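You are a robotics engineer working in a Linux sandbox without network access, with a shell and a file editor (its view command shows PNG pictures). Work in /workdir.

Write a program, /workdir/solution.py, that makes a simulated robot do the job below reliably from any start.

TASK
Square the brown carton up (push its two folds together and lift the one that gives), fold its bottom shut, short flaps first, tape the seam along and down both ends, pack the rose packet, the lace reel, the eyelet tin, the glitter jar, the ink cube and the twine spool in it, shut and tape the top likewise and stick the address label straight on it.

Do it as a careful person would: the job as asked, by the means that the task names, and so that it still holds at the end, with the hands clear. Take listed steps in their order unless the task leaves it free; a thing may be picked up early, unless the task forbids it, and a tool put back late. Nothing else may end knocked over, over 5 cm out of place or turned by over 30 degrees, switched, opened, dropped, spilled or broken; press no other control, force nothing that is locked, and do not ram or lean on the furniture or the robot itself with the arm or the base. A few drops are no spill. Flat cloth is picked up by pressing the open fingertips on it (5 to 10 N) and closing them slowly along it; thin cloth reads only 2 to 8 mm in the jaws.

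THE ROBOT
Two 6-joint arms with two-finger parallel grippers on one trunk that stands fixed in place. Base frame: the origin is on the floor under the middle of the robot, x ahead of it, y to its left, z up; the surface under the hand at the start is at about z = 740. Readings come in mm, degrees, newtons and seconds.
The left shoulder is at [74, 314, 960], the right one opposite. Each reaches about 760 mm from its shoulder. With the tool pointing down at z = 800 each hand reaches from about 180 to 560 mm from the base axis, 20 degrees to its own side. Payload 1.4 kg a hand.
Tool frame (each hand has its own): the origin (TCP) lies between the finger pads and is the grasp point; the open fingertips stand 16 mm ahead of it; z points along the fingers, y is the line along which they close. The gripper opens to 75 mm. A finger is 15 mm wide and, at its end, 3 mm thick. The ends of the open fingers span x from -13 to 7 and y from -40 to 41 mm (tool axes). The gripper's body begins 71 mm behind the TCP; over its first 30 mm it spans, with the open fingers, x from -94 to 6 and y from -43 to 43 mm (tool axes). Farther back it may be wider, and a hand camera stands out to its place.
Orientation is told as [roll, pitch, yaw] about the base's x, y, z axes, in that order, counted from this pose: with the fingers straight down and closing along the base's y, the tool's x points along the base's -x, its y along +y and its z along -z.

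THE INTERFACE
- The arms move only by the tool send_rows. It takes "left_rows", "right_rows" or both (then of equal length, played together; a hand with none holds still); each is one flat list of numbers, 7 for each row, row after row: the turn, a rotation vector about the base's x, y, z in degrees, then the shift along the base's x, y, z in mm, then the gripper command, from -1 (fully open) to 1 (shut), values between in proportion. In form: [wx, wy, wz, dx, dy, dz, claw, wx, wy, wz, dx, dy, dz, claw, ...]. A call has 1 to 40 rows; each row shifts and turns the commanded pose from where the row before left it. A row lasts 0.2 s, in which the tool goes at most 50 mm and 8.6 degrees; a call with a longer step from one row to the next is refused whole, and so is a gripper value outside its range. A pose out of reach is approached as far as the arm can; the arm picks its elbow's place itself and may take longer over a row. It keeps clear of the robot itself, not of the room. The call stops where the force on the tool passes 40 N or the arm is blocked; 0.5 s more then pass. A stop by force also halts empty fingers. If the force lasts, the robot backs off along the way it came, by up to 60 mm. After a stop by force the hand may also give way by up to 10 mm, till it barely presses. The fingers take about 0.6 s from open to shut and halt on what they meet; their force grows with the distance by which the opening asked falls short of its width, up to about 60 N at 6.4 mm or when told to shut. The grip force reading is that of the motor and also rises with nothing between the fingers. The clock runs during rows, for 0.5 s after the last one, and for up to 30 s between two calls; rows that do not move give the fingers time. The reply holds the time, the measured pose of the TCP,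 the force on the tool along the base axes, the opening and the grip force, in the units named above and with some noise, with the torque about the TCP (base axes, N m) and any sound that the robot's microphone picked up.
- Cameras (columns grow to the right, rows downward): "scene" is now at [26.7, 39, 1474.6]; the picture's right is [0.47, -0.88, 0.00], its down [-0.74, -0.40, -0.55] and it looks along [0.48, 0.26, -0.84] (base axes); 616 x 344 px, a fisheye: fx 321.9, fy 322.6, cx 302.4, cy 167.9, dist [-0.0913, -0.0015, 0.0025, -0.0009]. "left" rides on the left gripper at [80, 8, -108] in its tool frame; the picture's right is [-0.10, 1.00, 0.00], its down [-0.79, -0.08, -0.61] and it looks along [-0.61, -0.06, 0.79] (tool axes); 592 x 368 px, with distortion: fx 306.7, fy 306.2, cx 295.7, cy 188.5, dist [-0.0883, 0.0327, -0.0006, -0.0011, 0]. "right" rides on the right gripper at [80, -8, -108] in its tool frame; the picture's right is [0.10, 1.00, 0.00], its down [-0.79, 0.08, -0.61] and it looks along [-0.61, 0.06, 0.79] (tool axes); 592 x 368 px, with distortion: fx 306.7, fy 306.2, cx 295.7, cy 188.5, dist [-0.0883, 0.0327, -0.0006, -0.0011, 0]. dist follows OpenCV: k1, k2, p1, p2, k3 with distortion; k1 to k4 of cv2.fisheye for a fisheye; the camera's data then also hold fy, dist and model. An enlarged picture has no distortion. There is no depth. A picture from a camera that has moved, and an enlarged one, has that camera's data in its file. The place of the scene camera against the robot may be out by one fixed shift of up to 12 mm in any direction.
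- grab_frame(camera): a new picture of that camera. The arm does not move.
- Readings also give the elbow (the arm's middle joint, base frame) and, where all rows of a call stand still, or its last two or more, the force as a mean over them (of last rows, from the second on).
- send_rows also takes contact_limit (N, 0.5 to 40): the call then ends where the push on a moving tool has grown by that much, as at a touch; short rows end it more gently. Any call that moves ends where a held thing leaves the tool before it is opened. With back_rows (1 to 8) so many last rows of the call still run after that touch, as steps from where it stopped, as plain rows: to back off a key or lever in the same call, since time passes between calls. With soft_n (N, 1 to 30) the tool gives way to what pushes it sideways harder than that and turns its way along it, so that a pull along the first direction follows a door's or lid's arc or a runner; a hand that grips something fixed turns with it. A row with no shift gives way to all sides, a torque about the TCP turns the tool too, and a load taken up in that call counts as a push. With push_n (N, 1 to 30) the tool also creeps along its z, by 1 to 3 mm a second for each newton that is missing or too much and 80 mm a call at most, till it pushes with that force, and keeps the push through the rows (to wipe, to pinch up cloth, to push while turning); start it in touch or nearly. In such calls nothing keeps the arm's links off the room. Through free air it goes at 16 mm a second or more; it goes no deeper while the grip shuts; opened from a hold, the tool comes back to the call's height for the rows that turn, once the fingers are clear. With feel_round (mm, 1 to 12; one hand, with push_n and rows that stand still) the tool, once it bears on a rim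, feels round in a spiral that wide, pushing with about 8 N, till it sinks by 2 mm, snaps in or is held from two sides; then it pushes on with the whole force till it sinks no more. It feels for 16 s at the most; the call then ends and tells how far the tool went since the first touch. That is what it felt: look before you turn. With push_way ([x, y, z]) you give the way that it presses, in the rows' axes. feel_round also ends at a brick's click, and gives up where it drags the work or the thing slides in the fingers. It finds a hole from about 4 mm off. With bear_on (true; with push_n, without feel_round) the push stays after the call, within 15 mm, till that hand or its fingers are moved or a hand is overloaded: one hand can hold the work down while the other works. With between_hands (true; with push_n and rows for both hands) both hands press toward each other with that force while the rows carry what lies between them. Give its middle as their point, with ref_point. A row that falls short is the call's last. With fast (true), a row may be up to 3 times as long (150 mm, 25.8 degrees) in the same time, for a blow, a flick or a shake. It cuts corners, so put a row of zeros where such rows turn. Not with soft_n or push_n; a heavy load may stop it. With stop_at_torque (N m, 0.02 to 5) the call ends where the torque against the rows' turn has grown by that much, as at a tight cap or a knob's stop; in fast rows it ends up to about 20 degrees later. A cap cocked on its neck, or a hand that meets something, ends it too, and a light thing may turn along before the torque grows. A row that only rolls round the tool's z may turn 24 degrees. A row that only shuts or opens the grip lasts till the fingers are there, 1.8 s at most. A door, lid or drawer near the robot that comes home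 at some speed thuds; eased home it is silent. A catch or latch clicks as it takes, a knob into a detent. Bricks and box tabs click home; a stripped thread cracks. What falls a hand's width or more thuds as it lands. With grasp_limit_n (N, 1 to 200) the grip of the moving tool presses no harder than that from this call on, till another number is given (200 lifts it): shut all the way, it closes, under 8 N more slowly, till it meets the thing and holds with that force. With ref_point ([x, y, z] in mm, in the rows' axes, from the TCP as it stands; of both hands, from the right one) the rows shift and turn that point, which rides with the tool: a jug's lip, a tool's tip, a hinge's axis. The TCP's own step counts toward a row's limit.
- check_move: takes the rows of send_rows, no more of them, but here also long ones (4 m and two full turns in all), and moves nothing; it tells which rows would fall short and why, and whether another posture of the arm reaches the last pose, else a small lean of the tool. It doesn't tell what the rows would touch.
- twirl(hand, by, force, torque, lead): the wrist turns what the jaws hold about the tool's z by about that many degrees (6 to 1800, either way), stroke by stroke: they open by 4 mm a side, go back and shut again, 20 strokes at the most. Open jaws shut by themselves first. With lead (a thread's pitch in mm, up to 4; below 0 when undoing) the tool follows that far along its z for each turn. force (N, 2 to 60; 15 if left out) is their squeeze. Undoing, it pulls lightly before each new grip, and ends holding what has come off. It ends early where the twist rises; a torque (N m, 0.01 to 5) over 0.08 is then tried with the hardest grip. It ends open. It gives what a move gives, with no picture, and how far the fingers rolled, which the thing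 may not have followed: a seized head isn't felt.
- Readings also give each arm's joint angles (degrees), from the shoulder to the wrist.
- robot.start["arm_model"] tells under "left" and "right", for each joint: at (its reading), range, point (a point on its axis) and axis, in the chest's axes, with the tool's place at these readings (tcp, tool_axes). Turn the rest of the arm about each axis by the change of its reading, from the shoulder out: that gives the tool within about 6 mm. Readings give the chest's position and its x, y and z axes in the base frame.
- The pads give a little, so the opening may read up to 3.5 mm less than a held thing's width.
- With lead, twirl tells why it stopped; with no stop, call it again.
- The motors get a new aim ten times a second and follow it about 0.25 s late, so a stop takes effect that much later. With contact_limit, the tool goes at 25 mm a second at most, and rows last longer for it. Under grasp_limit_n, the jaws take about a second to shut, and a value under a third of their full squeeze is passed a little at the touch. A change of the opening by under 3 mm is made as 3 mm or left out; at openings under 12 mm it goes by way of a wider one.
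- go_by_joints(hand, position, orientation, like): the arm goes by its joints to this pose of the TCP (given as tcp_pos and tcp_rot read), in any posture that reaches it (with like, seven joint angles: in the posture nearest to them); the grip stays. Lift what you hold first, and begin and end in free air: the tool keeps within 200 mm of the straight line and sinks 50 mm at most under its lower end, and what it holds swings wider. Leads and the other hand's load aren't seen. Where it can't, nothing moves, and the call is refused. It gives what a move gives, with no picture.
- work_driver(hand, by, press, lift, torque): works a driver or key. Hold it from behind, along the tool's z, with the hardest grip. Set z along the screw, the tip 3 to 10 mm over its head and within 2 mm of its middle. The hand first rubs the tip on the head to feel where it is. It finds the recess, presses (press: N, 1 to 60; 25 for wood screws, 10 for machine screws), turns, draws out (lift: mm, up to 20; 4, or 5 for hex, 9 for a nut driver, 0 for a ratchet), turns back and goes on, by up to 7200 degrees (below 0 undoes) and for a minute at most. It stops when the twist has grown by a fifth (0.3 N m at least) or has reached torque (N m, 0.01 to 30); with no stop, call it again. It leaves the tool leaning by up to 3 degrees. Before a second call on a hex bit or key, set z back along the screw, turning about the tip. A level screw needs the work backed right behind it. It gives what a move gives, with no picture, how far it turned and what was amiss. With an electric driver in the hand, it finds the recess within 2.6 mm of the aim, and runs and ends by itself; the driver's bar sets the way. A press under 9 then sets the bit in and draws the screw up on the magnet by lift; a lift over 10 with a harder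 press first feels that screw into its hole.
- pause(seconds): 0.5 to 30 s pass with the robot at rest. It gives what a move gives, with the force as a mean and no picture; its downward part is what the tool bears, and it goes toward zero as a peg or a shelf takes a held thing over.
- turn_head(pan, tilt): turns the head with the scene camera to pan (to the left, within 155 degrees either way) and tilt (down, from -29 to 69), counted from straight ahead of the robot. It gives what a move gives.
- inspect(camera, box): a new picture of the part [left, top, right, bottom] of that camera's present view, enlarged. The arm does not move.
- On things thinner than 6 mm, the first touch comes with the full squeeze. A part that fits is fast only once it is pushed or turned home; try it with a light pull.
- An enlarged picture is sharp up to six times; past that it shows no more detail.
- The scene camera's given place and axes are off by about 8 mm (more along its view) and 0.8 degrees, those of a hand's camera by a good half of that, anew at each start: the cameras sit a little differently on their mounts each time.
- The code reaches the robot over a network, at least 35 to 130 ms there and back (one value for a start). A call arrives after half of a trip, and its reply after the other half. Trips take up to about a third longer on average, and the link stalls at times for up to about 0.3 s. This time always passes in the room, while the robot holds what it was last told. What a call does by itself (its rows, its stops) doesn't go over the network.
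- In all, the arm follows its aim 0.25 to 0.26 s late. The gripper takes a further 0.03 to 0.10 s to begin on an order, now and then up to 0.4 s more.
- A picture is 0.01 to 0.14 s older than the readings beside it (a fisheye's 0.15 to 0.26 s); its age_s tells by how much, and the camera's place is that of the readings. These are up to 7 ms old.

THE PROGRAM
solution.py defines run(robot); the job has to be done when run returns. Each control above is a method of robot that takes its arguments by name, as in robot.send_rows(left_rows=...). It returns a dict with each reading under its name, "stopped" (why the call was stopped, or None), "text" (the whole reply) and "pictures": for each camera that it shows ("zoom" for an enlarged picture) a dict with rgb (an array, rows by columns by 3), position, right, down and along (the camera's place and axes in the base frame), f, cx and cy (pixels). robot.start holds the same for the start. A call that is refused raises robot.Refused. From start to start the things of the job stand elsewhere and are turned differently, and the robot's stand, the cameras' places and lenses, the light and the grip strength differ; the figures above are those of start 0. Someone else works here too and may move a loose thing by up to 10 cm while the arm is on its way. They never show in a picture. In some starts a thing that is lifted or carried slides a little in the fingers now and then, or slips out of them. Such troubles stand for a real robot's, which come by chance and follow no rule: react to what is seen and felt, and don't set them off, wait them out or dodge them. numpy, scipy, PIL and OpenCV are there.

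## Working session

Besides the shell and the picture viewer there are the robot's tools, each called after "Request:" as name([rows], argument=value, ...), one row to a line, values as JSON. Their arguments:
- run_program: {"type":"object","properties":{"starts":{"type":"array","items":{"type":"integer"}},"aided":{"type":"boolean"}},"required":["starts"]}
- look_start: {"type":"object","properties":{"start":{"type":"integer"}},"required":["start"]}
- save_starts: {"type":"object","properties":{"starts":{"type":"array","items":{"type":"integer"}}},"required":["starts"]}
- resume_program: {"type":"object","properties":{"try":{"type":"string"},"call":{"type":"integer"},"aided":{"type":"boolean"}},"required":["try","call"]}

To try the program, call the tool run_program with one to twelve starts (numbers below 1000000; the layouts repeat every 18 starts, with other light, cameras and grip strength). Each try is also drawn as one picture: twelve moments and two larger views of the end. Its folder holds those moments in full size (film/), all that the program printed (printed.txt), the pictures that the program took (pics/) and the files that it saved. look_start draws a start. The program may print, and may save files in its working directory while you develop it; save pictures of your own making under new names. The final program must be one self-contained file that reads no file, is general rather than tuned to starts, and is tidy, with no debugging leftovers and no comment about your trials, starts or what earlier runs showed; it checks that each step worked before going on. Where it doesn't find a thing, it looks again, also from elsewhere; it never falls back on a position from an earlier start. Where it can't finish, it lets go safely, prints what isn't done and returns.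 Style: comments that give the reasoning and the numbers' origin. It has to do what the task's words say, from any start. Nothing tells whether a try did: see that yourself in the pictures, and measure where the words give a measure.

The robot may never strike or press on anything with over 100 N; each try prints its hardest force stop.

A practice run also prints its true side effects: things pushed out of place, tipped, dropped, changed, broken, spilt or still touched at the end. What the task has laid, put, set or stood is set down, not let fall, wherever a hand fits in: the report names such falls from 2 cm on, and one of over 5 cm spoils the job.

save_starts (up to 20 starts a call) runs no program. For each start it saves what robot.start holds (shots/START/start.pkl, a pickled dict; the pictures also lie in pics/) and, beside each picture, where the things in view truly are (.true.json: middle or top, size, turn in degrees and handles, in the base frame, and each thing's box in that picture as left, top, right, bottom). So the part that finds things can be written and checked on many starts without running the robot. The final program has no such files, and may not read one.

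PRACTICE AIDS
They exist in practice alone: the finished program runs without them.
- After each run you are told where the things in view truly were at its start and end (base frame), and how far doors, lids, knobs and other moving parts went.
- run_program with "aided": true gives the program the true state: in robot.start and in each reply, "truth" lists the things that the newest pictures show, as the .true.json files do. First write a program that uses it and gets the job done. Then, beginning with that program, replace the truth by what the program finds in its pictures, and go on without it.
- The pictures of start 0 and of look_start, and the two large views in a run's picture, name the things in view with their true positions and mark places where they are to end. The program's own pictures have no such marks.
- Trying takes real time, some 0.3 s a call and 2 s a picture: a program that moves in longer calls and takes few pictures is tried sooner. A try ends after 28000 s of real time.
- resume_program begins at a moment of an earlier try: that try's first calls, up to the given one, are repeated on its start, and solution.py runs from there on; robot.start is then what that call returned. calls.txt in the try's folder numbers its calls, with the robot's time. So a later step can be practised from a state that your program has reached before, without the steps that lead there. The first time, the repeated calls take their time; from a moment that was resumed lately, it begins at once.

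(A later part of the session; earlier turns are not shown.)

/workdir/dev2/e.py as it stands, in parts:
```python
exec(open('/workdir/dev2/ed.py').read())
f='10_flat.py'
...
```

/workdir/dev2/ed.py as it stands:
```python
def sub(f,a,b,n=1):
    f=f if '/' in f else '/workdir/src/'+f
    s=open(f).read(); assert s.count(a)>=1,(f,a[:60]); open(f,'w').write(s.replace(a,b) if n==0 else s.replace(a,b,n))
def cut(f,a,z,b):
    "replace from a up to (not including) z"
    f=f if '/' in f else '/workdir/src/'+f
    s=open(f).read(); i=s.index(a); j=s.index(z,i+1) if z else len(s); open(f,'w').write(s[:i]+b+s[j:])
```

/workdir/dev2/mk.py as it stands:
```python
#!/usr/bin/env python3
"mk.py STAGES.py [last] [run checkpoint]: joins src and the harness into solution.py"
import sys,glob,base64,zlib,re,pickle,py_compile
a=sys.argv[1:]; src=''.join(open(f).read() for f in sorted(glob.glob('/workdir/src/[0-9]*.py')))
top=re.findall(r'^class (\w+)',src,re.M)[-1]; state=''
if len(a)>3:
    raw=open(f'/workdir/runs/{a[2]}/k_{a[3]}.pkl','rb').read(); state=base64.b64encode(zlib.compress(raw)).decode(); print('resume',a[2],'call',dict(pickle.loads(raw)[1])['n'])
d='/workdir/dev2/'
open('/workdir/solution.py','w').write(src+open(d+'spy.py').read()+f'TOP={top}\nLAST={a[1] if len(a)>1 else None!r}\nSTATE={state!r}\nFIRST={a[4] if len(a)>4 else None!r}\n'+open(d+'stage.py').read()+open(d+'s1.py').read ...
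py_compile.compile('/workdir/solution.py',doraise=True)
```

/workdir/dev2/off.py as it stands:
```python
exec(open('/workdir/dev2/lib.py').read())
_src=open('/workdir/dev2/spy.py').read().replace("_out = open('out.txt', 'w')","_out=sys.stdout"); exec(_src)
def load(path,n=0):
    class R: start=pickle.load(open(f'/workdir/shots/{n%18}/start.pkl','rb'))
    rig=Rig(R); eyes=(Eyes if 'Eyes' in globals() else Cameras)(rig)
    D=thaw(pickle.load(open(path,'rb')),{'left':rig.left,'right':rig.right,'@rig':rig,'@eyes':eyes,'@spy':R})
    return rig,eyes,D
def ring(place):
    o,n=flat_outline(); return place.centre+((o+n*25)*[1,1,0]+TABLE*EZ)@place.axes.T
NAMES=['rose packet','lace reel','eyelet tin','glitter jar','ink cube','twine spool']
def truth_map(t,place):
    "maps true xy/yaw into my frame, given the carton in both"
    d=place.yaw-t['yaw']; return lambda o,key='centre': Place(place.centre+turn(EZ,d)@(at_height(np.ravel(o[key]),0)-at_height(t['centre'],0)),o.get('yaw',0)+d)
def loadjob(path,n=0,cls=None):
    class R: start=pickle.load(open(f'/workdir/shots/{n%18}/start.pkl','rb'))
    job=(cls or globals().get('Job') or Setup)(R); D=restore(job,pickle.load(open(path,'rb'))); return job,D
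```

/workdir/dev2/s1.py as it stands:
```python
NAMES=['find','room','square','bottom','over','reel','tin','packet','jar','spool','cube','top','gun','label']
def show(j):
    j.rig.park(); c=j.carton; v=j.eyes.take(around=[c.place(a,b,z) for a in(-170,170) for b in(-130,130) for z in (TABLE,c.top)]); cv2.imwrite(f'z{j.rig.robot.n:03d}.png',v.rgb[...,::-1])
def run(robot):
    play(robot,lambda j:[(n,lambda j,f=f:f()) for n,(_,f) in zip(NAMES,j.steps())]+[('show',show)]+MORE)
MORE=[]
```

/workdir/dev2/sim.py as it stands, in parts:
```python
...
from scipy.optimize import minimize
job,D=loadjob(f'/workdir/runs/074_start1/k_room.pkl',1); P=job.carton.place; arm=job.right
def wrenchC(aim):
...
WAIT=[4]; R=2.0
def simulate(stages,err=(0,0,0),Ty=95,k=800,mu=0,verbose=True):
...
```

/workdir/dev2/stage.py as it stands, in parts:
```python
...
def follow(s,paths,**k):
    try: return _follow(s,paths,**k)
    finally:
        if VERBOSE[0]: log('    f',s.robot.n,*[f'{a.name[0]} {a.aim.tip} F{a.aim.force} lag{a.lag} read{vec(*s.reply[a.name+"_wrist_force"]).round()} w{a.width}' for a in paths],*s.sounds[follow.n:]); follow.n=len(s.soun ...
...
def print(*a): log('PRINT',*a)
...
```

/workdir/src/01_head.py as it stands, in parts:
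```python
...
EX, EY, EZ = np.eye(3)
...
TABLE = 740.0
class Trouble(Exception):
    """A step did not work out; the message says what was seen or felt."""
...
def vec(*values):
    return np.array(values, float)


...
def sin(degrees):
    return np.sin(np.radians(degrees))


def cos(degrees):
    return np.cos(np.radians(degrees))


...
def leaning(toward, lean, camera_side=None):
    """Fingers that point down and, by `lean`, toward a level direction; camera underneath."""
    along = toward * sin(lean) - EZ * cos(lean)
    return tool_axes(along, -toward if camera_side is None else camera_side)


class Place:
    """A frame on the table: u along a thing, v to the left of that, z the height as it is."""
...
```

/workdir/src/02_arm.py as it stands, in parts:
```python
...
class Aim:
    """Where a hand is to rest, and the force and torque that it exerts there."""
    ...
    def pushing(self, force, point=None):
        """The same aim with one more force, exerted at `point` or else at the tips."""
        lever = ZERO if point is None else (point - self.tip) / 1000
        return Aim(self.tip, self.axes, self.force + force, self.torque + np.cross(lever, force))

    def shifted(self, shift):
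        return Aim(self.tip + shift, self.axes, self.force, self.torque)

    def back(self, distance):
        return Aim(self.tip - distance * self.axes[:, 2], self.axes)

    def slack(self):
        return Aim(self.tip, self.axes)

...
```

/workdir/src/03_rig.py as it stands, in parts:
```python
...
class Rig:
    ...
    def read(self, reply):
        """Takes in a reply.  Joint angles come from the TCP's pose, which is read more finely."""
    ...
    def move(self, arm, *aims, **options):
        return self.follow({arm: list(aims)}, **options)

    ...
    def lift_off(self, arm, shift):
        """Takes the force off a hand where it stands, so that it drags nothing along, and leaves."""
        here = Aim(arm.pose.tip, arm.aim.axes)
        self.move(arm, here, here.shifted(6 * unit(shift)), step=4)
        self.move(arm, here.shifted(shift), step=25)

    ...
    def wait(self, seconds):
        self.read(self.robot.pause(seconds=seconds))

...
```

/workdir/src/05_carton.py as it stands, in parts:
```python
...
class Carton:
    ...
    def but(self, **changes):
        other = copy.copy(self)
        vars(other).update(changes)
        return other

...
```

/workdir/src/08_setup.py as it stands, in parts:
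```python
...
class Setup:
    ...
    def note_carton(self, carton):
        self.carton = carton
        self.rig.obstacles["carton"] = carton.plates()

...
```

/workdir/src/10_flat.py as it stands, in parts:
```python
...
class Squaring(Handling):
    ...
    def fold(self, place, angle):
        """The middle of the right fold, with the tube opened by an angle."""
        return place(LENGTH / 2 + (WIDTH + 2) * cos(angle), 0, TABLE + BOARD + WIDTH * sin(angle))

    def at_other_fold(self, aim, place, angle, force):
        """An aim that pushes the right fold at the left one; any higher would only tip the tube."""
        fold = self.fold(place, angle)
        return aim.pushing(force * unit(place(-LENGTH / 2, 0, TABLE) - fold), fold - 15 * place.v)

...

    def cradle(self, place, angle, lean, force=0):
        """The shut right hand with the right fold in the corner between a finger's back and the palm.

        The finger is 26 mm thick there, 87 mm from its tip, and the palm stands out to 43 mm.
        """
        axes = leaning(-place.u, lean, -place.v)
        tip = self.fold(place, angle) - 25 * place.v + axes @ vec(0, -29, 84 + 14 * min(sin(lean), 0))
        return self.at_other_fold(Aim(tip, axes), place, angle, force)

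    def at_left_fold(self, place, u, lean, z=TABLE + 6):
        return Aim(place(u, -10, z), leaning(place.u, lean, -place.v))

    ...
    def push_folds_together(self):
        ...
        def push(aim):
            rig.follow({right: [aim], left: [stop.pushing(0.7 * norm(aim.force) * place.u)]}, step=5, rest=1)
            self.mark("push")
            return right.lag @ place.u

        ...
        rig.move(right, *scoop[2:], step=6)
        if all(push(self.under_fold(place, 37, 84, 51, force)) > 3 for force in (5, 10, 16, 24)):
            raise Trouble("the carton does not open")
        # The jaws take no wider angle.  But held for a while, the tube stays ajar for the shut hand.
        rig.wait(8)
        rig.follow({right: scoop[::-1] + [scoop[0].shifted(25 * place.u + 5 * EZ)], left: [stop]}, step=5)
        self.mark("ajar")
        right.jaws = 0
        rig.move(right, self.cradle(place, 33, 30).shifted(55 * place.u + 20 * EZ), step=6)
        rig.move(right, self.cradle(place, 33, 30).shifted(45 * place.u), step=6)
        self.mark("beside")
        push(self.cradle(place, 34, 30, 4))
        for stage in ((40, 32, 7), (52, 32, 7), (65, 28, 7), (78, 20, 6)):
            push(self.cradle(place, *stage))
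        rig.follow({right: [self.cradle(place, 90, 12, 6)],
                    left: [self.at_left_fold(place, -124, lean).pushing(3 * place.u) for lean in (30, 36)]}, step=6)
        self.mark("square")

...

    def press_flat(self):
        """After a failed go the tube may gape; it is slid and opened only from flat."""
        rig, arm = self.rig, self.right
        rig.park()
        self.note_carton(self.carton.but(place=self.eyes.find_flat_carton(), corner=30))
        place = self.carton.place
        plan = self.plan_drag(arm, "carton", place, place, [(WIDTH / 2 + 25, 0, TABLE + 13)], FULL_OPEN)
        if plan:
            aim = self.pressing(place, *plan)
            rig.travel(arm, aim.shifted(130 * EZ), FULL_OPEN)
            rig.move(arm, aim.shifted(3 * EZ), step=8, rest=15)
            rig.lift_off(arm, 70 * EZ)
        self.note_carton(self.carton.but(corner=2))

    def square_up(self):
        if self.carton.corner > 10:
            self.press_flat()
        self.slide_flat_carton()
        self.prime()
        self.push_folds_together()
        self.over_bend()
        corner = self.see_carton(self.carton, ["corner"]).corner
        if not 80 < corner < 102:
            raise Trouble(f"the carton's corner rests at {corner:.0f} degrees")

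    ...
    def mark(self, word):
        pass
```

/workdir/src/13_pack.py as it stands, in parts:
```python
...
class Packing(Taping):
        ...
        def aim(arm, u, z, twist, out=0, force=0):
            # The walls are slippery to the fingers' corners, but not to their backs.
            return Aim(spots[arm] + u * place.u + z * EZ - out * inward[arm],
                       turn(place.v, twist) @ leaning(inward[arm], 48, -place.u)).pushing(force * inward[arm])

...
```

View /tmp/a.png

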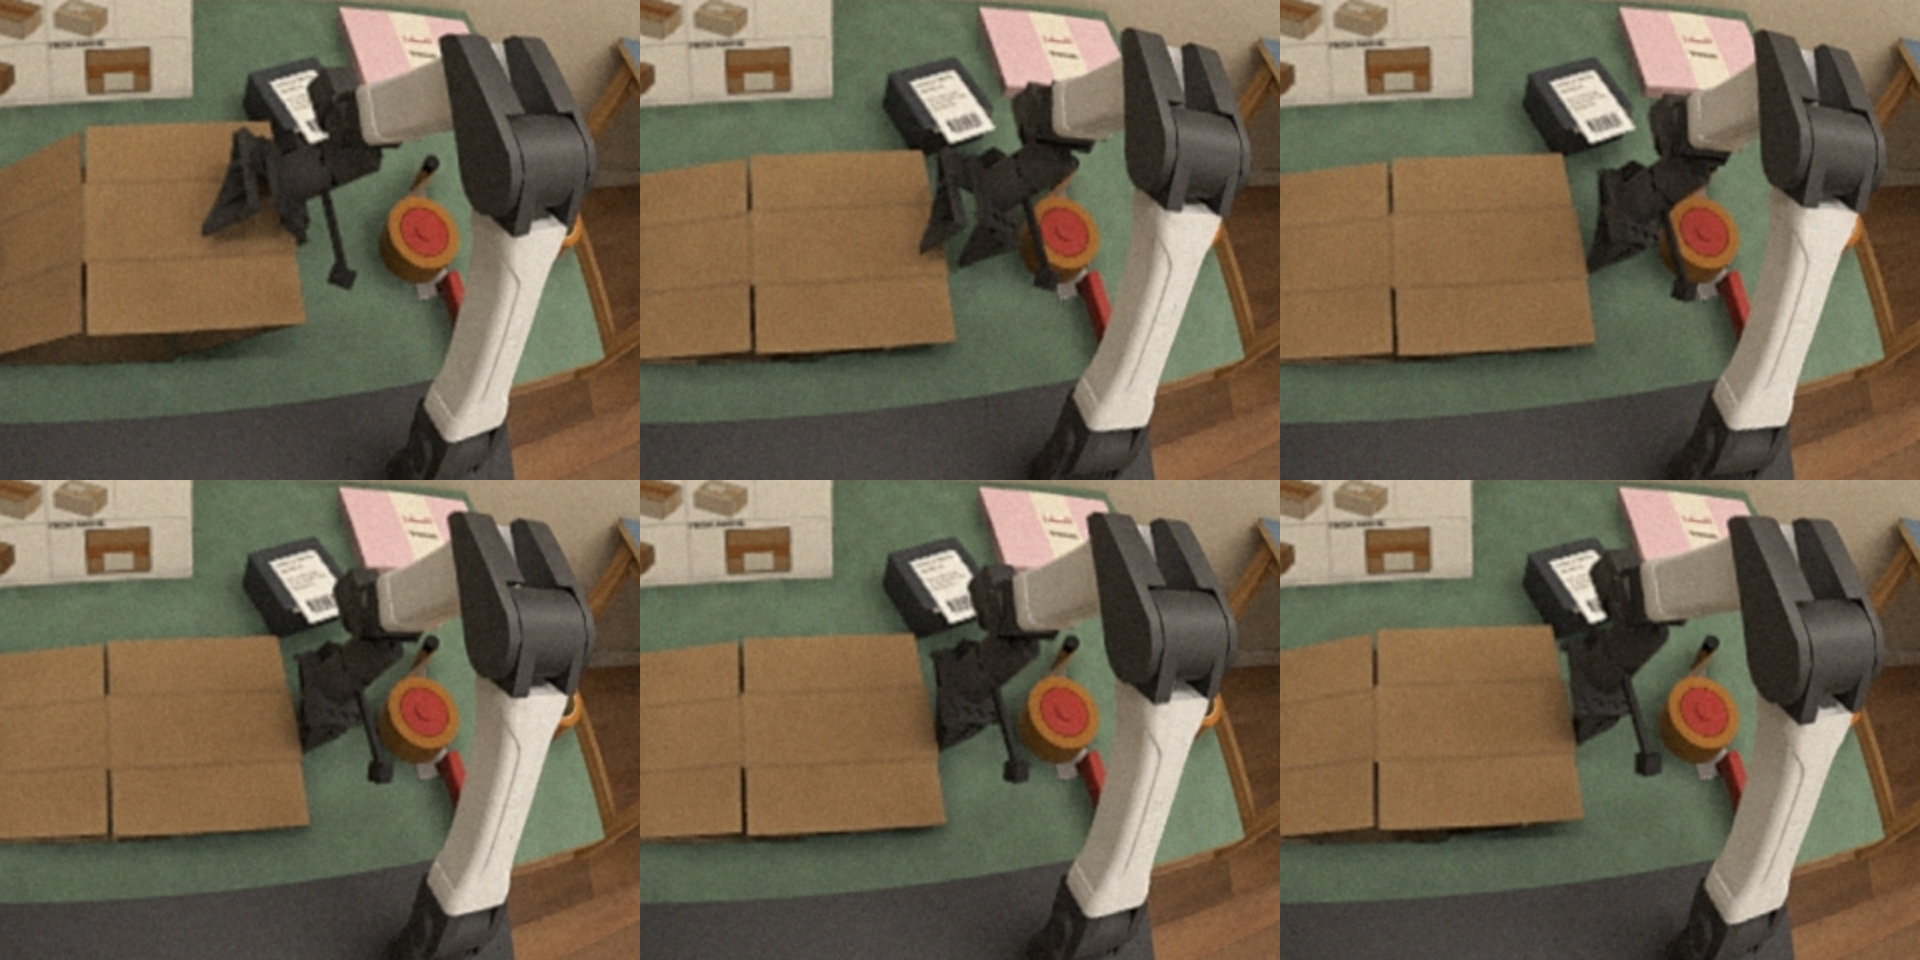

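View /workdir/runs/077_start7/film.png

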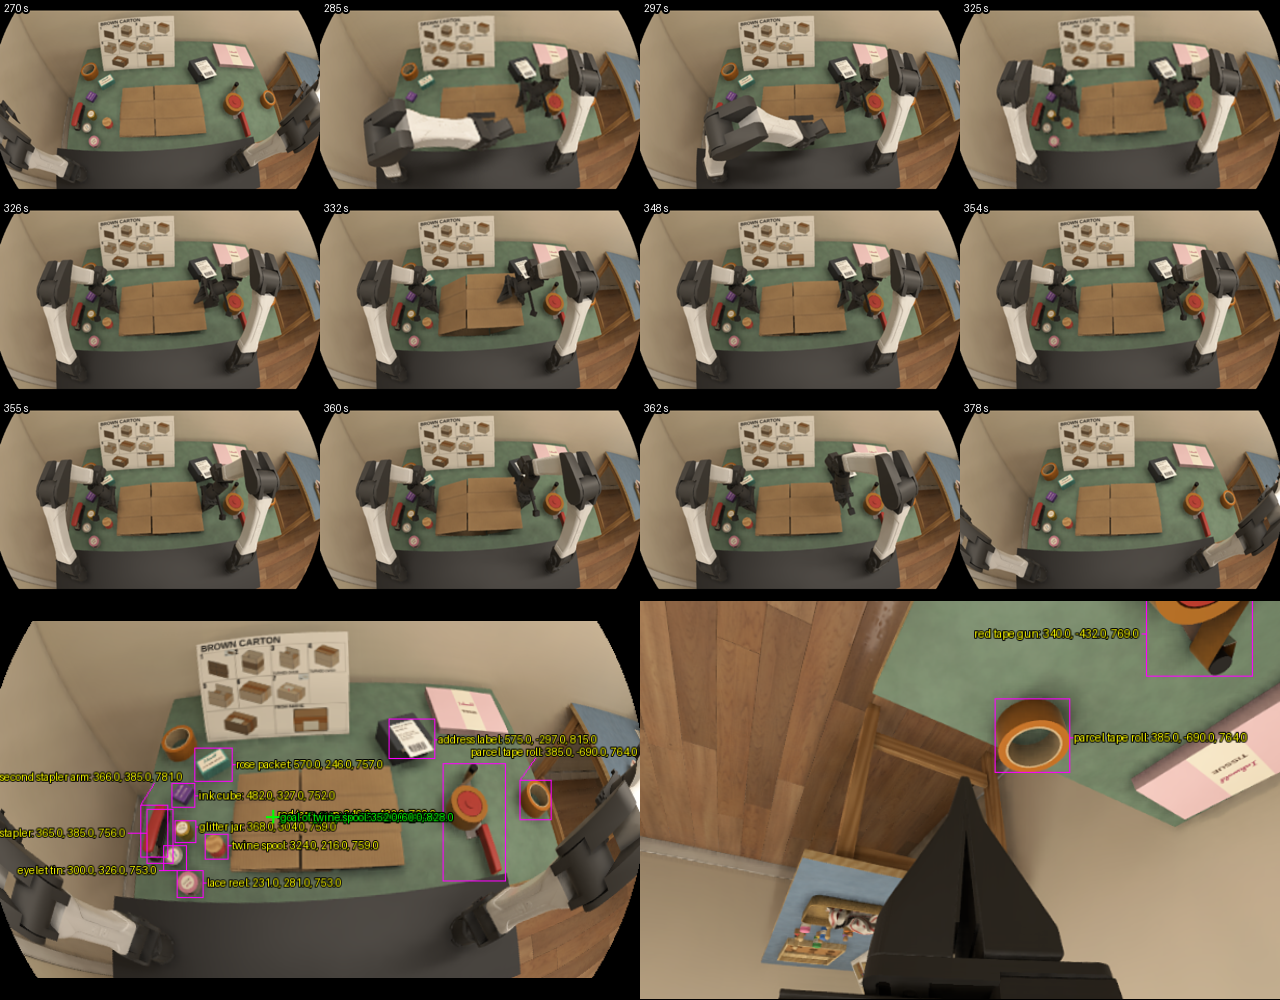

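```bash
cd /workdir
cp src/10_flat.py dev2/10_flat_ledge.py.txt; cp dev2/10_flat_before_ledge.py.txt src/10_flat.py; sed -i 's/074_start1/075_start1/' dev2/sim.py; cat > dev2/t1.py <<'E'
__name__='x'; exec(open('/workdir/dev2/sim.py').read())
import multiprocessing as mp; __name__='__main__'
WAIT[0]=3
dep=lambda l,c=0:(75*sin(l)-5-c)/cos(l)
errs=[vec(3,-2,0)+e for e in ((0,0,0),(8,0,0),(-8,0,0),(0,5,0),(0,-5,0),(0,0,3.5),(0,0,-3.5),(-5,4,3),(5,4,3),(5,-4,-3),(-5,4,-3),(5,4,-3),(-5,-4,3))]
def path(top,L,F,H):
    head=[(22,45,55),(32,60,54),(36,84,51,5),(36,84,51,10)]
    return head+[(t,dep(l),l,H) for t,l in ((33,42),((33+top)/2,32),(top,22),(top,L))]+[(top,dep(L),L,F),(top+7,dep(L),L,F),(46,dep(L),L,F-1),(56,dep(L),L,F-3),(68,dep(L),L,7),(80,dep(L),L,5)]
def ev(a):
    r=[simulate(path(*a),err,verbose=False) for err in errs]
    return a,' '.join('ok' if x[-1][0]>68 and x[-1][1]<8 else 'OFF' if x[-1][2]<0 else 'LOCK' for x in r),['%d/%d/%d'%s for s in r[0][4:]]
if len(sys.argv)>1: simulate(path(*eval(sys.argv[1])),eval(sys.argv[2])); sys.exit()
with mp.get_context('fork').Pool(2) as p:
    for r in p.imap(ev,[(top,L,F,H) for top in (27,33) for L in (11,15) for F in (11,16) for H in (4,)]): print(*r,flush=True)
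E
time python3 dev2/t1.py
```

```text
(27, 11, 11, 4) ok ok ok ok ok ok ok ok LOCK ok ok ok ok ['24/4/69', '23/4/50', '22/3/33', '22/2/15', '28/0/14', '36/0/14', '48/0/14', '56/1/14', '67/1/14', '78/1/12']
(27, 11, 16, 4) ok ok ok ok ok ok ok ok LOCK ok ok ok ok ['24/4/69', '23/4/50', '22/3/33', '22/2/15', '29/0/15', '37/0/16', '51/0/18', '60/0/18', '67/1/14', '78/1/12']
(27, 15, 11, 4) ok LOCK LOCK ok ok ok ok ok LOCK ok ok ok ok ['24/4/69', '23/4/50', '22/3/33', '22/3/21', '29/0/20', '36/0/20', '47/0/21', '55/1/21', '67/1/21', '78/1/17']
(27, 15, 16, 4) ok LOCK LOCK ok ok ok ok ok LOCK ok ok ok ok ['24/4/69', '23/4/50', '22/3/33', '22/3/21', '30/0/22', '38/0/23', '51/0/25', '60/0/24', '67/1/21', '78/1/17']
(33, 11, 11, 4) ok ok LOCK ok ok ok ok ok LOCK ok ok ok ok ['24/4/69', '23/5/53', '22/6/36', '23/5/16', '35/0/14', '42/0/15', '48/0/14', '56/1/14', '67/1/14', '78/1/12']
(33, 11, 16, 4) ok ok LOCK ok ok ok ok ok LOCK ok ok ok ok ['24/4/69', '23/5/53', '22/6/36', '23/5/16', '36/0/16', '44/0/18', '51/0/18', '60/0/18', '67/1/14', '78/1/12']
(33, 15, 11, 4) ok LOCK LOCK ok ok LOCK ok ok LOCK ok LOCK ok ok ['24/4/69', '23/5/53', '22/6/36', '23/5/23', '35/0/20', '42/0/21', '47/0/21', '55/1/21', '67/1/21', '78/1/17']
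(33, 15, 16, 4) ok LOCK LOCK ok ok LOCK ok ok LOCK ok LOCK ok ok ['24/4/69', '23/5/53', '22/6/36', '23/5/23', '37/0/23', '45/0/25', '51/0/25', '60/0/24', '67/1/21', '78/1/17']
real	0m47.320s
user	1m31.832s
sys	0m0.185s
```

```bash
cd /workdir; python3 dev2/t1.py "(27,11,16,4)" "(8,2,3)"; python3 dev2/t1.py "(33,11,16,4)" "(-5,-2,0)"
```

```text
(22, 45, 55) th 4.1 ph 6.8 depth 42 lag [-0.8 -1.2 -0.3] contacts [0.6 0.  0.  0.  0. ]
(32, 60, 54) th 3.5 ph 11.4 depth 66 lag [-0.6 -1.  -0.2] contacts [0.6 0.  0.  0.  0. ]
(36, 84, 51, 5) th 20.0 ph 5.4 depth 84 lag [-5.1 -4.4 -1.8] contacts [4.6 0.  9.  0.  0. ]
(36, 84, 51, 10) th 28.6 ph 2.3 depth 84 lag [2.6 1.2 0.8] contacts [2.7 0.  5.5 0.  0. ]
(33, np.float64(60.80213967430612), 42, 4) th 19.9 ph 5.4 depth 65 lag [4.  2.  1.3] contacts [0.6 0.  0.  0.  0. ]
(30.0, np.float64(40.96930937638908), 32, 4) th 18.7 ph 4.9 depth 45 lag [5.4 2.1 1.6] contacts [0.7 0.  0.  0.  0. ]
(27, np.float64(24.90929322424884), 22, 4) th 18.0 ph 4.1 depth 29 lag [6.4 1.6 1.8] contacts [0.9 0.  0.  0.  0. ]
(27, np.float64(9.484939710552815), 11, 4) th 17.5 ph 4.9 depth 18 lag [7.  0.6 1.9] contacts [1.1 0.  0.  0.  0. ]
(27, np.float64(9.484939710552815), 11, 16) th 17.7 ph 7.1 depth 34 lag [16.7  4.5  5.2] contacts [16.4  0.   0.  10.8  0. ]
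(34, np.float64(9.484939710552815), 11, 16) th 18.0 ph 10.7 depth 40 lag [15.9  5.9  5.3] contacts [21.1  0.   0.  15.7  0. ]
(46, np.float64(9.484939710552815), 11, 15) th 0.9 ph 27.1 depth 84 lag [31.9  4.2  8.9] contacts [3.8 0.  1.3 2.2 0. ]
(56, np.float64(9.484939710552815), 11, 13) th 1.2 ph 30.6 depth 84 lag [17.6  4.4  5.3] contacts [9.6 0.  6.3 4.1 0. ]
(68, np.float64(9.484939710552815), 11, 7) th -3.8 ph 36.6 depth 84 lag [-5.9  4.6 -0.7] contacts [15.6  0.  12.   4.4  0. ]
(80, np.float64(9.484939710552815), 11, 5) th -39.7 ph 55.2 depth 84 lag [-6.6  1.9 -1.3] contacts [7.9 0.  9.2 0.  0. ]
(22, 45, 55) th 4.1 ph 7.8 depth 56 lag [-0.7 -1.1 -0.3] contacts [0.6 0.  0.  0.  0. ]
(32, 60, 54) th 3.6 ph 12.6 depth 80 lag [-0.6 -0.9 -0.2] contacts [0.6 0.  0.  0.  0. ]
(36, 84, 51, 5) th 35.8 ph -0.0 depth 84 lag [-4.3 -0.1 -0.9] contacts [ 7.4  0.  12.5  3.4  2.4]
(36, 84, 51, 10) th 36.8 ph -0.1 depth 84 lag [-2.7  1.9 -0.7] contacts [ 3.2  0.  17.5  0.1  8.1]
(33, np.float64(60.80213967430612), 42, 4) th 25.4 ph 4.5 depth 78 lag [4.4 2.5 1.4] contacts [1.1 0.  0.  0.6 0. ]
(33.0, np.float64(40.96930937638908), 32, 4) th 15.6 ph 10.3 depth 70 lag [7.1 5.2 2.6] contacts [6.6 0.  0.  6.2 0. ]
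(33, np.float64(24.90929322424884), 22, 4) th 1.0 ph 17.8 depth 63 lag [5.8 4.2 2.3] contacts [10.4  0.   0.   8.5  0. ]
(33, np.float64(9.484939710552815), 11, 4) th -7.8 ph 20.8 depth 41 lag [-5.4  1.2 -0.9] contacts [13.1  0.   0.   7.   0. ]
(33, np.float64(9.484939710552815), 11, 16) th -15.9 ph 29.8 depth 84 lag [31.3  6.1  9. ] contacts [9.5 0.  3.1 5.2 0. ]
(40, np.float64(9.484939710552815), 11, 16) th -14.7 ph 32.1 depth 84 lag [23.8  4.7  6.9] contacts [9.3 0.  5.9 2.4 0. ]
(46, np.float64(9.484939710552815), 11, 15) th -14.0 ph 34.1 depth 84 lag [16.3  4.1  4.9] contacts [10.9  0.   8.2  1.8  0. ]
(56, np.float64(9.484939710552815), 11, 13) th -14.8 ph 38.0 depth 84 lag [1.3 3.5 1. ] contacts [14.5  0.  13.   0.3  0. ]
(68, np.float64(9.484939710552815), 11, 7) th -34.4 ph 50.3 depth 84 lag [-4.   2.3 -0.6] contacts [9.8 0.  9.7 0.  0. ]
(80, np.float64(9.484939710552815), 11, 5) th -50.4 ph 61.1 depth 84 lag [-5.7  2.3 -1.1] contacts [8. 0. 9. 0. 0.]
```

```bash
cd /workdir; cp dev2/10_flat_ledge.py.txt src/10_flat.py; cat > /tmp/e1.py <<'E'
exec(open('/workdir/dev2/ed.py').read())
F='10_flat.py'
cut(F,'    def cradle(','    def at_left_fold(','''    def behind_fold(self, place, angle, depth, lean, force=0):
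        """The shut right hand with the right fold on a finger's back, `depth` from the tip.

        The back slopes by 20 degrees till the finger is 26 mm thick.  At 87 mm the palm stands
        out to 43 mm, and the fold goes no farther.
        """
        axes = leaning(-place.u, lean, -place.v)
        tip = self.fold(place, angle) - 25 * place.v + axes @ vec(0, -min(6 + 0.37 * depth, 29), depth)
        return self.at_other_fold(Aim(tip, axes), place, angle, force)

    def cradle(self, place, angle, lean, force=0):
        return self.behind_fold(place, angle, 84 + 14 * min(sin(lean), 0), lean, force)

''')
cut(F,'        rig.move(right, self.cradle(place, 33, 30).shifted(55','        rig.follow({right: [self.cradle(place, 90, 12, 6)]','''        rig.move(right, *[self.behind_fold(place, 8, 19, 24).shifted(shift) for shift in (25 * place.u + 20 * EZ, 12 * place.u)], step=6)
        self.mark("beside")
        for angle, lean, force in ((8, 24, 5), (14, 21, 7), (22, 18, 9), (34, 14, 9), (48, 9, 8), (62, 4, 7), (76, 2, 6)):
            push(self.behind_fold(place, angle, 19, lean, force))
        for angle, depth, lean, force in ((80, 40, 14, 5), (84, 62, 16, 5), (86, 84, 14, 5)):
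            push(self.behind_fold(place, angle, depth, lean, force))
''')
E
python3 /tmp/e1.py; dev2/mk.py s1.py square 075_start7 room
```

```text
resume 075_start7 call 135
```

Request:
resume_program(try="075_start7", call=135, aided=true)

```text
start 7: the program ran to its end; ended at 390 s after 69 calls; force stops 1, the hardest at 40 N; side effects: none; picture: runs/078_start7/film.png
truly, at the start (base frame, mm): brown carton middle [348.0, 33.0, 742.0], turned -103.0 degrees; rose packet middle [570.0, 246.0, 757.0], turned -58.0 degrees; brown carton inside top [304.0, 43.0, 828.0], turned -103.0 degrees; lace reel middle [231.0, 281.0, 753.0], turned 134.0 degrees; eyelet tin middle [449.0, 249.0, 753.0], turned -124.0 degrees; glitter jar middle [577.0, 42.0, 759.0], turned -78.0 degrees; ink cube middle [542.0, -88.0, 752.0], turned -95.0 degrees; twine spool middle [353.0, 227.0, 759.0], turned 98.0 degrees; address label middle [575.0, -297.0, 815.0], turned -73.0 degrees; red tape gun middle [340.0, -432.0, 769.0], turned 5.0 degrees; brown carton left bottom flap middle [268.0, 87.0, 749.0], turned to 0.0 degrees (shut 90.0, open 0.0); brown carton left wall middle [356.0, 67.0, 749.0], turned to 2.0 degrees (shut 90.0, open 0.0); brown carton front bottom flap middle [256.0, 54.0, 742.0], turned to 0.0 degrees (shut 90.0, open 0.0); second stapler arm middle [366.0, 385.0, 781.0], turned to -0.0 degrees (shut 0.0, open 9.0); brown carton left top flap middle [443.0, 47.0, 749.0], turned to 0.0 degrees (shut 90.0, open 0.0); parcel tape roll middle [385.0, -690.0, 764.0], turned -90.0 degrees
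truly, at the end (base frame, mm): brown carton middle [399.0, 30.0, 742.0], turned -91.0 degrees; rose packet middle [570.0, 246.0, 757.0], turned -58.0 degrees; brown carton inside top [354.0, 31.0, 828.0], turned -91.0 degrees; lace reel middle [231.0, 281.0, 753.0], turned 134.0 degrees; eyelet tin middle [300.0, 326.0, 753.0], turned -141.0 degrees; glitter jar middle [368.0, 304.0, 759.0], turned -81.0 degrees; ink cube middle [482.0, 327.0, 752.0], turned -28.0 degrees; twine spool middle [324.0, 216.0, 759.0], turned 124.0 degrees; address label middle [575.0, -297.0, 815.0], turned -73.0 degrees; red tape gun middle [340.0, -432.0, 769.0], turned 5.0 degrees; second stapler arm middle [366.0, 385.0, 781.0], turned to -0.0 degrees (shut 0.0, open 9.0); parcel tape roll middle [385.0, -690.0, 764.0], turned -90.0 degrees; stapler middle [365.0, 385.0, 756.0], turned -5.0 degrees
truly, parts that move: brown carton left bottom flap turns from 90 (shut) to 0 (open) degrees: 0 at the start, 0 to 0 on the way, -0 at the end; brown carton left wall turns from 90 (shut) to 0 (open) degrees: 2 at the start, 2 to 99.6 on the way, 33.8 at the end; brown carton front bottom flap turns from 90 (shut) to 0 (open) degrees: 0 at the start, -0.1 to 0.1 on the way, 0.1 at the end; second stapler arm turns from 0 (shut) to 9 (open) degrees: -0 at the start, -0 to -0 on the way, -0 at the end; brown carton left top flap turns from 90 (shut) to 0 (open) degrees: 0 at the start, 0 to 0 on the way, 0 at the end; brown carton back wall turns from 90 (shut) to 0 (open) degrees: 178 at the start, 80.4 to 178 on the way, 146.2 at the end; brown carton back bottom flap turns from 90 (shut) to 0 (open) degrees: 0.4 at the start, 0.4 to 0.5 on the way, 0.5 at the end; brown carton back top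 flap turns from 90 (shut) to 0 (open) degrees: 0 at the start, 0 to 0.1 on the way, 0.1 at the end
```

```bash
cd /workdir; cat runs/078_start7/out.txt | cut -c1-220 | tail -42
```

```text
  flat [403.1  39.8] -92.1 [391.0, 39.0, 742.0]
  @ pinned 152 t297 [398.0, 37.0, 742.0] -93.0 0 | l [-0.7 -0.   0.2] F[ 1. -2. 12.] w74.2 | r [ 0.2 -0.5 -1.7] F[ 1.  0. -0.] w75.0
  @ primed 157 t307 [397.0, 41.0, 742.0] -92.0 0 lw=13.7 | l [-1.2  1.2 -0.2] F[ 1. -0. 14.] w74.2 | r [ 1.6 -2.1 -2.7] F[-2. -2. -0.] w75.0
  @ stop 165 t323 [397.0, 44.0, 749.0] -92.0 4 lw=4.8 | l [0.1 0.6 0.7] F[ 3.  0. 11.] w0.0 | r [ 0.9 -1.9 -2.1] F[-0. -0. -1.] w75.0
  @ push 168 t328 [397.0, 44.0, 742.0] -92.0 0 lw=32.5 | l [-0.3  0.2  0.4] F[-1.  4. 10.] w0.0 | r [-1.1 -3.5 -5. ] F[-4. -5.  2.] w75.0
  @ push 170 t329 [396.0, 44.0, 742.0] -92.0 0 lw=33.4 | l [-0.3  0.7  0. ] F[-0.  7. 10.] w0.0 | r [-1.2 -2.2 -1.9] F[-0. -8.  2.] w75.0
  @ ajar 173 t345 [397.0, 40.0, 742.0] -91.0 0 lw=10.4 | l [0.4 0.7 1.1] F[1. 0. 9.] w0.0 | r [0.8 0.  0.1] F[0. 1. 0.] w75.0
  @ beside 175 t348 [397.0, 40.0, 742.0] -91.0 0 lw=7.8 | l [0.4 0.7 1.1] F[2. 0. 8.] w0.0 | r [ 0.6 -0.4  1.8] F[ 1. -0.  1.] w0.0
  @ push 177 t349 [397.0, 40.0, 742.0] -91.0 0 lw=7.8 | l [-0.2  0.3  0.7] F[3. 4. 9.] w0.0 | r [0.  8.  3.5] F[ 0. -1. -0.] w0.0
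  @ push 179 t351 [398.0, 44.0, 742.0] -91.0 0 lw=12.8 | l [-0.2  0.4  0.5] F[1. 4. 9.] w0.0 | r [ 1.5 11.7  3.5] F[-2.  0. -2.] w0.0
  @ push 181 t353 [398.0, 44.0, 742.0] -91.0 0 lw=20.7 | l [-0.3  0.6  0.3] F[-0.  6. 10.] w0.0 | r [ 0.9 11.1  3.5] F[ 4. -3. -2.] w0.0
  @ push 183 t355 [398.0, 44.0, 742.0] -91.0 0 lw=31.5 | l [-0.3  0.6  0.3] F[0. 6. 9.] w0.0 | r [0.1 8.4 0.7] F[-1. -2. -2.] w0.0
  @ push 185 t358 [398.0, 43.0, 742.0] -91.0 0 lw=44.5 | l [-0.3  0.6  0.2] F[-2.  5. 10.] w0.0 | r [-0.5  4.  -0.9] F[ 0. -6. -0.] w0.0
  @ push 187 t360 [398.0, 43.0, 742.0] -91.0 0 lw=58.3 | l [-0.1  0.6  0.4] F[ 1.  4. 10.] w0.0 | r [-1.5  1.1  0.2] F[-2. -6.  4.] w0.0
  @ push 189 t363 [398.0, 42.0, 743.0] -91.0 0 lw=74.5 | l [0.3 0.8 0.6] F[-1.  3. 10.] w0.0 | r [-1.3  3.5 -0.5] F[-3. -4.  2.] w0.0
  @ push 191 t366 [398.0, 42.0, 743.0] -91.0 0 lw=78.3 | l [0.1 0.2 0.8] F[-1.  4.  9.] w0.0 | r [0.3 3.3 0.8] F[ 0. -1.  2.] w0.0
  @ push 193 t368 [398.0, 42.0, 743.0] -91.0 0 lw=83.2 | l [0.  0.2 0.8] F[-1.  3. 10.] w0.0 | r [-0.1  5.4  0.9] F[-0. -1.  2.] w0.0
  @ push 195 t369 [398.0, 42.0, 743.0] -91.0 1 lw=88.1 | l [0.1 0.2 0.8] F[-1.  2.  9.] w0.0 | r [1.7 9.3 6.8] F[-2. -4. 10.] w0.0
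  @ square 197 t372 [398.0, 42.0, 744.0] -91.0 1 lw=93.3 | l [ 0.7  1.4 -1. ] F[-3.  1.  1.] w0.0 | r [ 2.2 10.4  6.3] F[-2. -2. 10.] w0.0
   ! stopped 198 stopped in row 5 (left hand): the force on the tool passed its limit at 40 N (the readings are from 
PRINT At 373 s: a move was cut short (stopped in row 5 (left hand): the force on the tool passed its limit at 40 N (the readings are from after the stop); the commanded pose is now the measured one).
 line 1760, in square_up  line 1723, in over_bend  line 2440, in follow  line 420, in follow
  @ trouble 199 t373 [398.0, 30.0, 747.0] -91.0 2 lw=99.6 | l [0. 0. 0.] F[-2.  0.  5.] w9.4 | r [0. 0. 0.] F[2. 1. 3.] w0.0
  File "solution.py", line 1233, in attempt
  File "solution.py", line 1760, in square_up
  File "solution.py", line 1723, in over_bend
  File "solution.py", line 2440, in follow
  File "solution.py", line 420, in follow
<run_path>.Trouble: a move was cut short (stopped in row 5 (left hand): the force on the tool passed its limit at 40 N (the readings are from after the stop); the commanded pose is now the measured on
  @ fail 204 t390 [399.0, 30.0, 742.0] -91.0 0
== fail call 204 t390
real 180
```

```bash
cd /workdir
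cat > /tmp/e1.py <<'E'
exec(open('/workdir/dev2/ed.py').read())
F='10_flat.py'
cut(F,'    def behind_fold(','    def at_left_fold(','''    def behind_fold(self, place, angle, depth, lean, force=0):
        """The shut right hand with the right fold on a finger's back, `depth` from the tip.

        The back slopes by 20 degrees, up to a ledge 77 mm from the tip.
        """
        axes = leaning(-place.u, lean, -place.v)
        tip = self.fold(place, angle) - 25 * place.v + axes @ vec(0, -min(2 + 0.37 * depth, 25), depth)
        return self.at_other_fold(Aim(tip, axes), place, angle, force)

''')
cut(F,'        for angle, lean, force in ((8, 24, 5)','    def press_flat(','''        felt = place
        for _ in range(2):
            felt = Place(felt(push(self.behind_fold(felt, 8, 19, 24, 5)), 0, 0), place.yaw)
        # The fold sticks to the finger's back, as long as that faces the left fold to within 15 degrees.
        for angle, lean, force in ((14, 21, 6), (22, 18, 7), (34, 14, 7), (48, 9, 7), (62, 4, 7), (76, 0, 6)):
            if push(self.behind_fold(felt, angle, 19, lean, force)) < -13:
                raise Trouble("the carton's fold slipped off the finger")
        self.over_bend(place, felt)

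    def over_bend(self, place, felt):
        """Let go at 90 degrees, the tube falls back to 30.  Bent to its limit of 135, it keeps 90."""
        rig, left, right = self.rig, self.left, self.right

        def slid(origin, angle):
            return Place(origin(max(-172 * cos(angle), 0), 0, 0), origin.yaw)

        # The left hand slides the lower wall along, while the right one holds the upper wall back.
        rig.lift_off(left, 0.01 * EZ) if False else None
        for angle, left_lean, depth, lean in ((84, 30, 22, -3), (92, 37, 26, -6), (101, 45, 30, -9), (110, 52, 34, -12), (119, 58, 38, -16)):
            rig.follow({right: [self.behind_fold(slid(felt, angle), angle, depth, lean, 6)],
                        left: [self.at_left_fold(slid(place, angle), -124 + 12 * cos(angle), left_lean, TABLE + 12).pushing(4 * place.u)]}, step=6)
            self.mark("bent")
        place, felt = slid(place, 119), slid(felt, 119)

        def pressing(angle, lean, force):
            return self.behind_fold(felt, angle, 74 + 18 * sin(lean), lean, 2).pushing(-force * EZ, self.fold(felt, angle))

        # The ledge comes down on the upper wall; from then on the table's grip holds the lower one.
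        rig.move(right, self.behind_fold(felt, 119, 62, -16, 5), pressing(123, -18, 8), step=5)
        self.mark("ledge")
        rig.move(left, left.aim.slack().shifted(-30 * place.u + 4 * EZ), step=6)
        rig.move(left, self.at_left_fold(place, -236, 58, TABLE + 70), self.at_left_fold(place, -336, 30, TABLE + 180), step=25)
        self.mark("alone")
        rig.move(right, pressing(129, -20, 9), pressing(135, -22, 10), step=5)
        rig.wait(12)
        self.mark("held")
        rig.move(right, *[pressing(angle, lean, 0) for angle, lean in ((130, -20), (115, -12), (100, -3), (88, 5))], step=6)
        self.mark("freed")
        rig.move(right, right.aim.slack().shifted(25 * EZ + 25 * place.u), step=6)
        rig.move(right, Aim(right.aim.tip + 110 * EZ + 20 * place.u, leaning(place.v, 20)), step=25)
        self.note_carton(self.carton.but(place=place, corner=93))

''')
sub(F,'        rig.lift_off(left, 0.01 * EZ) if False else None\n','')
sub(F,'        self.over_bend()\n','')
E
python3 /tmp/e1.py; dev2/mk.py s1.py square 075_start7 room
```

```text
resume 075_start7 call 135
```

Request:
resume_program(try="075_start7", call=135, aided=true)

```text
start 7: the program ran to its end; ended at 449 s after 102 calls; force stops 0; side effects: none; picture: runs/079_start7/film.png
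truly, at the start (base frame, mm): brown carton middle [348.0, 33.0, 742.0], turned -103.0 degrees; rose packet middle [570.0, 246.0, 757.0], turned -58.0 degrees; brown carton inside top [304.0, 43.0, 828.0], turned -103.0 degrees; lace reel middle [231.0, 281.0, 753.0], turned 134.0 degrees; eyelet tin middle [449.0, 249.0, 753.0], turned -124.0 degrees; glitter jar middle [577.0, 42.0, 759.0], turned -78.0 degrees; ink cube middle [542.0, -88.0, 752.0], turned -95.0 degrees; twine spool middle [353.0, 227.0, 759.0], turned 98.0 degrees; address label middle [575.0, -297.0, 815.0], turned -73.0 degrees; red tape gun middle [340.0, -432.0, 769.0], turned 5.0 degrees; brown carton left bottom flap middle [268.0, 87.0, 749.0], turned to 0.0 degrees (shut 90.0, open 0.0); brown carton left wall middle [356.0, 67.0, 749.0], turned to 2.0 degrees (shut 90.0, open 0.0); brown carton front bottom flap middle [256.0, 54.0, 742.0], turned to 0.0 degrees (shut 90.0, open 0.0); second stapler arm middle [366.0, 385.0, 781.0], turned to -0.0 degrees (shut 0.0, open 9.0); brown carton left top flap middle [443.0, 47.0, 749.0], turned to 0.0 degrees (shut 90.0, open 0.0); parcel tape roll middle [385.0, -690.0, 764.0], turned -90.0 degrees
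truly, at the end (base frame, mm): brown carton middle [301.0, 10.0, 876.0], turned -90.0 degrees; rose packet middle [570.0, 246.0, 757.0], turned -58.0 degrees; brown carton inside top [388.0, 10.0, 921.0], turned -90.0 degrees; lace reel middle [231.0, 281.0, 753.0], turned 134.0 degrees; eyelet tin middle [300.0, 326.0, 753.0], turned -141.0 degrees; glitter jar middle [368.0, 304.0, 759.0], turned -81.0 degrees; ink cube middle [482.0, 327.0, 752.0], turned -28.0 degrees; twine spool middle [324.0, 216.0, 759.0], turned 124.0 degrees; address label middle [575.0, -297.0, 815.0], turned -73.0 degrees; red tape gun middle [340.0, -432.0, 769.0], turned 5.0 degrees; second stapler arm middle [366.0, 385.0, 781.0], turned to -0.0 degrees (shut 0.0, open 9.0); parcel tape roll middle [385.0, -690.0, 764.0], turned -90.0 degrees; stapler middle [365.0, 385.0, 756.0], turned -5.0 degrees
truly, parts that move: brown carton left bottom flap turns from 90 (shut) to 0 (open) degrees: 0 at the start, -0.1 to 0 on the way, -0.1 at the end; brown carton left wall turns from 90 (shut) to 0 (open) degrees: 2 at the start, 2 to 129.7 on the way, 85.1 at the end; brown carton front bottom flap turns from 90 (shut) to 0 (open) degrees: 0 at the start, -0.1 to 0.1 on the way, 0.1 at the end; second stapler arm turns from 0 (shut) to 9 (open) degrees: -0 at the start, -0 to -0 on the way, -0 at the end; brown carton left top flap turns from 90 (shut) to 0 (open) degrees: 0 at the start, 0 to 2.5 on the way, 1.2 at the end; brown carton back wall turns from 90 (shut) to 0 (open) degrees: 178 at the start, 45 to 178 on the way, 94.9 at the end; brown carton back bottom flap turns from 90 (shut) to 0 (open) degrees: 0.4 at the start, -12.7 to 0.4 on the way, -0.1 at the end; brown carton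 back top flap turns from 90 (shut) to 0 (open) degrees: 0 at the start, 0 to 0 on the way, 0 at the end
```

```bash
cd /workdir; cat runs/079_start7/out.txt | cut -c1-220 | tail -42
```

```text
  flat [403.1  39.8] -92.1 [391.0, 39.0, 742.0]
  @ pinned 154 t299 [396.0, 38.0, 742.0] -92.0 0 | l [-1.  -0.5  0.2] F[ 1.  1. 12.] w74.2 | r [ 0.2 -0.5 -1.1] F[ 1. -0. -1.] w75.0
  @ primed 161 t311 [394.0, 45.0, 742.0] -91.0 0 lw=10.6 | l [-2.   2.6 -0.1] F[ 2. -1. 12.] w74.2 | r [ 2.8 -6.9 -6.3] F[-1. -4.  1.] w75.0
  @ stop 172 t329 [392.0, 44.0, 749.0] -91.0 3 lw=4.8 | l [0.6 0.8 0.6] F[ 1. -1.  6.] w0.0 | r [ 0.8 -3.1 -3.4] F[-1. -1. -1.] w75.0
  @ push 175 t334 [391.0, 45.0, 746.0] -92.0 2 lw=28.3 | l [0.  0.5 0.7] F[2. 2. 7.] w0.0 | r [-2.  -6.  -3.9] F[ 0. -6.  0.] w75.0
  @ push 177 t335 [391.0, 45.0, 742.0] -92.0 0 lw=33.9 | l [-0.2  0.8  0.5] F[4. 5. 6.] w0.0 | r [-0.5 -0.6  0.1] F[-2. -4.  1.] w75.0
  @ ajar 180 t351 [391.0, 41.0, 742.0] -92.0 0 lw=10.6 | l [0.6 1.8 0.7] F[-0. -0.  8.] w0.0 | r [0.3 0.3 0.1] F[-2.  1.  2.] w75.0
  @ beside 182 t353 [391.0, 41.0, 742.0] -92.0 0 lw=8.8 | l [0.6 1.8 0.7] F[-2. -1.  7.] w0.0 | r [ 0.8 -1.3  0.9] F[0. 0. 2.] w0.0
  @ push 184 t355 [391.0, 41.0, 742.0] -92.0 0 lw=8.8 | l [0.2 0.4 1. ] F[2. 1. 5.] w0.0 | r [-1.2  7.5  3.6] F[-2. -0.  1.] w0.0
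  @ push 186 t356 [392.0, 45.0, 742.0] -92.0 0 lw=8.4 | l [0.2 0.4 1. ] F[2. 1. 5.] w0.0 | r [-1.1  4.4  2.4] F[ 1. -3. -0.] w0.0
  @ push 188 t358 [392.0, 45.0, 742.0] -92.0 0 lw=13.3 | l [0.2 0.6 0.6] F[-1.  4.  6.] w0.0 | r [-0.8 -0.8 -1.2] F[-0. -5. -0.] w0.0
  @ push 190 t360 [392.0, 45.0, 742.0] -92.0 0 lw=22 | l [0.3 1.3 0.5] F[-1.  2.  5.] w0.0 | r [-1.2 -0.9  1.1] F[ 4. -6.  0.] w0.0
  @ push 192 t362 [392.0, 45.0, 742.0] -92.0 0 lw=33.9 | l [0.3 1.2 0.5] F[-1.  3.  5.] w0.0 | r [-1.9 -1.9  0.6] F[ 0. -7.  2.] w0.0
  @ push 194 t365 [392.0, 44.0, 742.0] -92.0 0 lw=48.5 | l [0.3 1.2 0.5] F[0. 4. 5.] w0.0 | r [-2.8 -2.4  1.4] F[ 0. -7.  3.] w0.0
  @ push 196 t367 [392.0, 44.0, 742.0] -92.0 0 lw=64.2 | l [0.3 1.1 0.5] F[0. 4. 5.] w0.0 | r [-3.1  0.2  3.1] F[-3. -5.  4.] w0.0
  @ push 198 t370 [392.0, 43.0, 743.0] -92.0 1 lw=80.7 | l [0.2 0.6 0.7] F[-1.  5.  6.] w0.0 | r [0.4 6.  0.8] F[-3. -3. -0.] w0.0
  @ bent 200 t371 [392.0, 37.0, 749.0] -91.0 3 lw=94 | l [-0.1 -1.8  1.2] F[ 3.  3. -4.] w0.0 | r [0.  6.9 0.1] F[-5. -4. -1.] w0.0
  @ bent 202 t373 [393.0, 33.0, 749.0] -91.0 4 lw=101.3 rw=101.3 | l [ 0.8 -1.8  1.8] F[-4.  1.  1.] w0.0 | r [-0.1  7.3  0.4] F[-4. -4.  1.] w0.0
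  @ bent 204 t374 [393.0, 11.0, 749.0] -91.0 3 rw=108.9 lw=108.9 | l [ 1.2 -0.6  1.5] F[ 3.  1. -4.] w0.0 | r [ 1.4  7.6 -1.2] F[-3. -3. -0.] w0.0
  @ bent 206 t376 [392.0, -10.0, 749.0] -92.0 3 rw=116.1 lw=116.1 | l [1.4 1.6 1.4] F[ 1.  2. -1.] w0.0 | r [ 1.3  6.6 -0.8] F[-1. -2.  1.] w0.0
  @ bent 208 t378 [391.0, -33.0, 749.0] -92.0 3 rw=125.4 lw=125.4 | l [1.5 1.  0.4] F[0. 2. 0.] w0.0 | r [ 0.9  5.5 -1.3] F[-5. -6.  0.] w0.0
  @ ledge 210 t380 [390.0, -37.0, 750.0] -92.0 4 rw=129.7 lw=129.7 ltf=2.5 | l [1.2 0.6 0.9] F[ 1.  1. -2.] w0.0 | r [ 0.7 -1.6 -1.4] F[0. 1. 2.] w0.0
  @ alone 213 t384 [390.0, -36.0, 742.0] -92.0 0 rw=125.8 | l [-1.3 -0.6  3.5] F[ 4.  1. -0.] w0.0 | r [ 0.9 -1.1 -1.8] F[-2. -2.  2.] w0.0
  @ held 216 t399 [389.0, -26.0, 742.0] -93.0 0 rw=135 | l [-1.2 -0.5  3.7] F[1. 0. 0.] w0.0 | r [-0.7 -7.6  1.5] F[-0. -3.  7.] w0.0
  @ freed 218 t404 [390.0, -22.0, 742.0] -93.0 0 | l [-1.2 -0.5  3.8] F[ 2.  0. -0.] w0.0 | r [0.3 2.5 0.2] F[3. 1. 1.] w0.0
  see 223 [401.  -20.2] -93.3 corner 87.1 [0.7 0.7] [2.4 0. ] score 0.94 off 23 1
  @ seen 224 t414
 ok square_up 224 t414
  @ pinched 230 t431 bbf=-12.7 rw=86 lw=86 | l [ 1.5 -4.1 14.5] F[-0. -1.  4.] w3.4
  see 236 [401.6   4.2] -90.0 corner 84.9 [0.7 0.6] [0.  3.2] score 0.91 off 8 0
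  @ seen 237 t448 [301.0, 10.0, 876.0] -90.0 90
 ok stand_up 237 t448
== square call 237 t448
real 269
```

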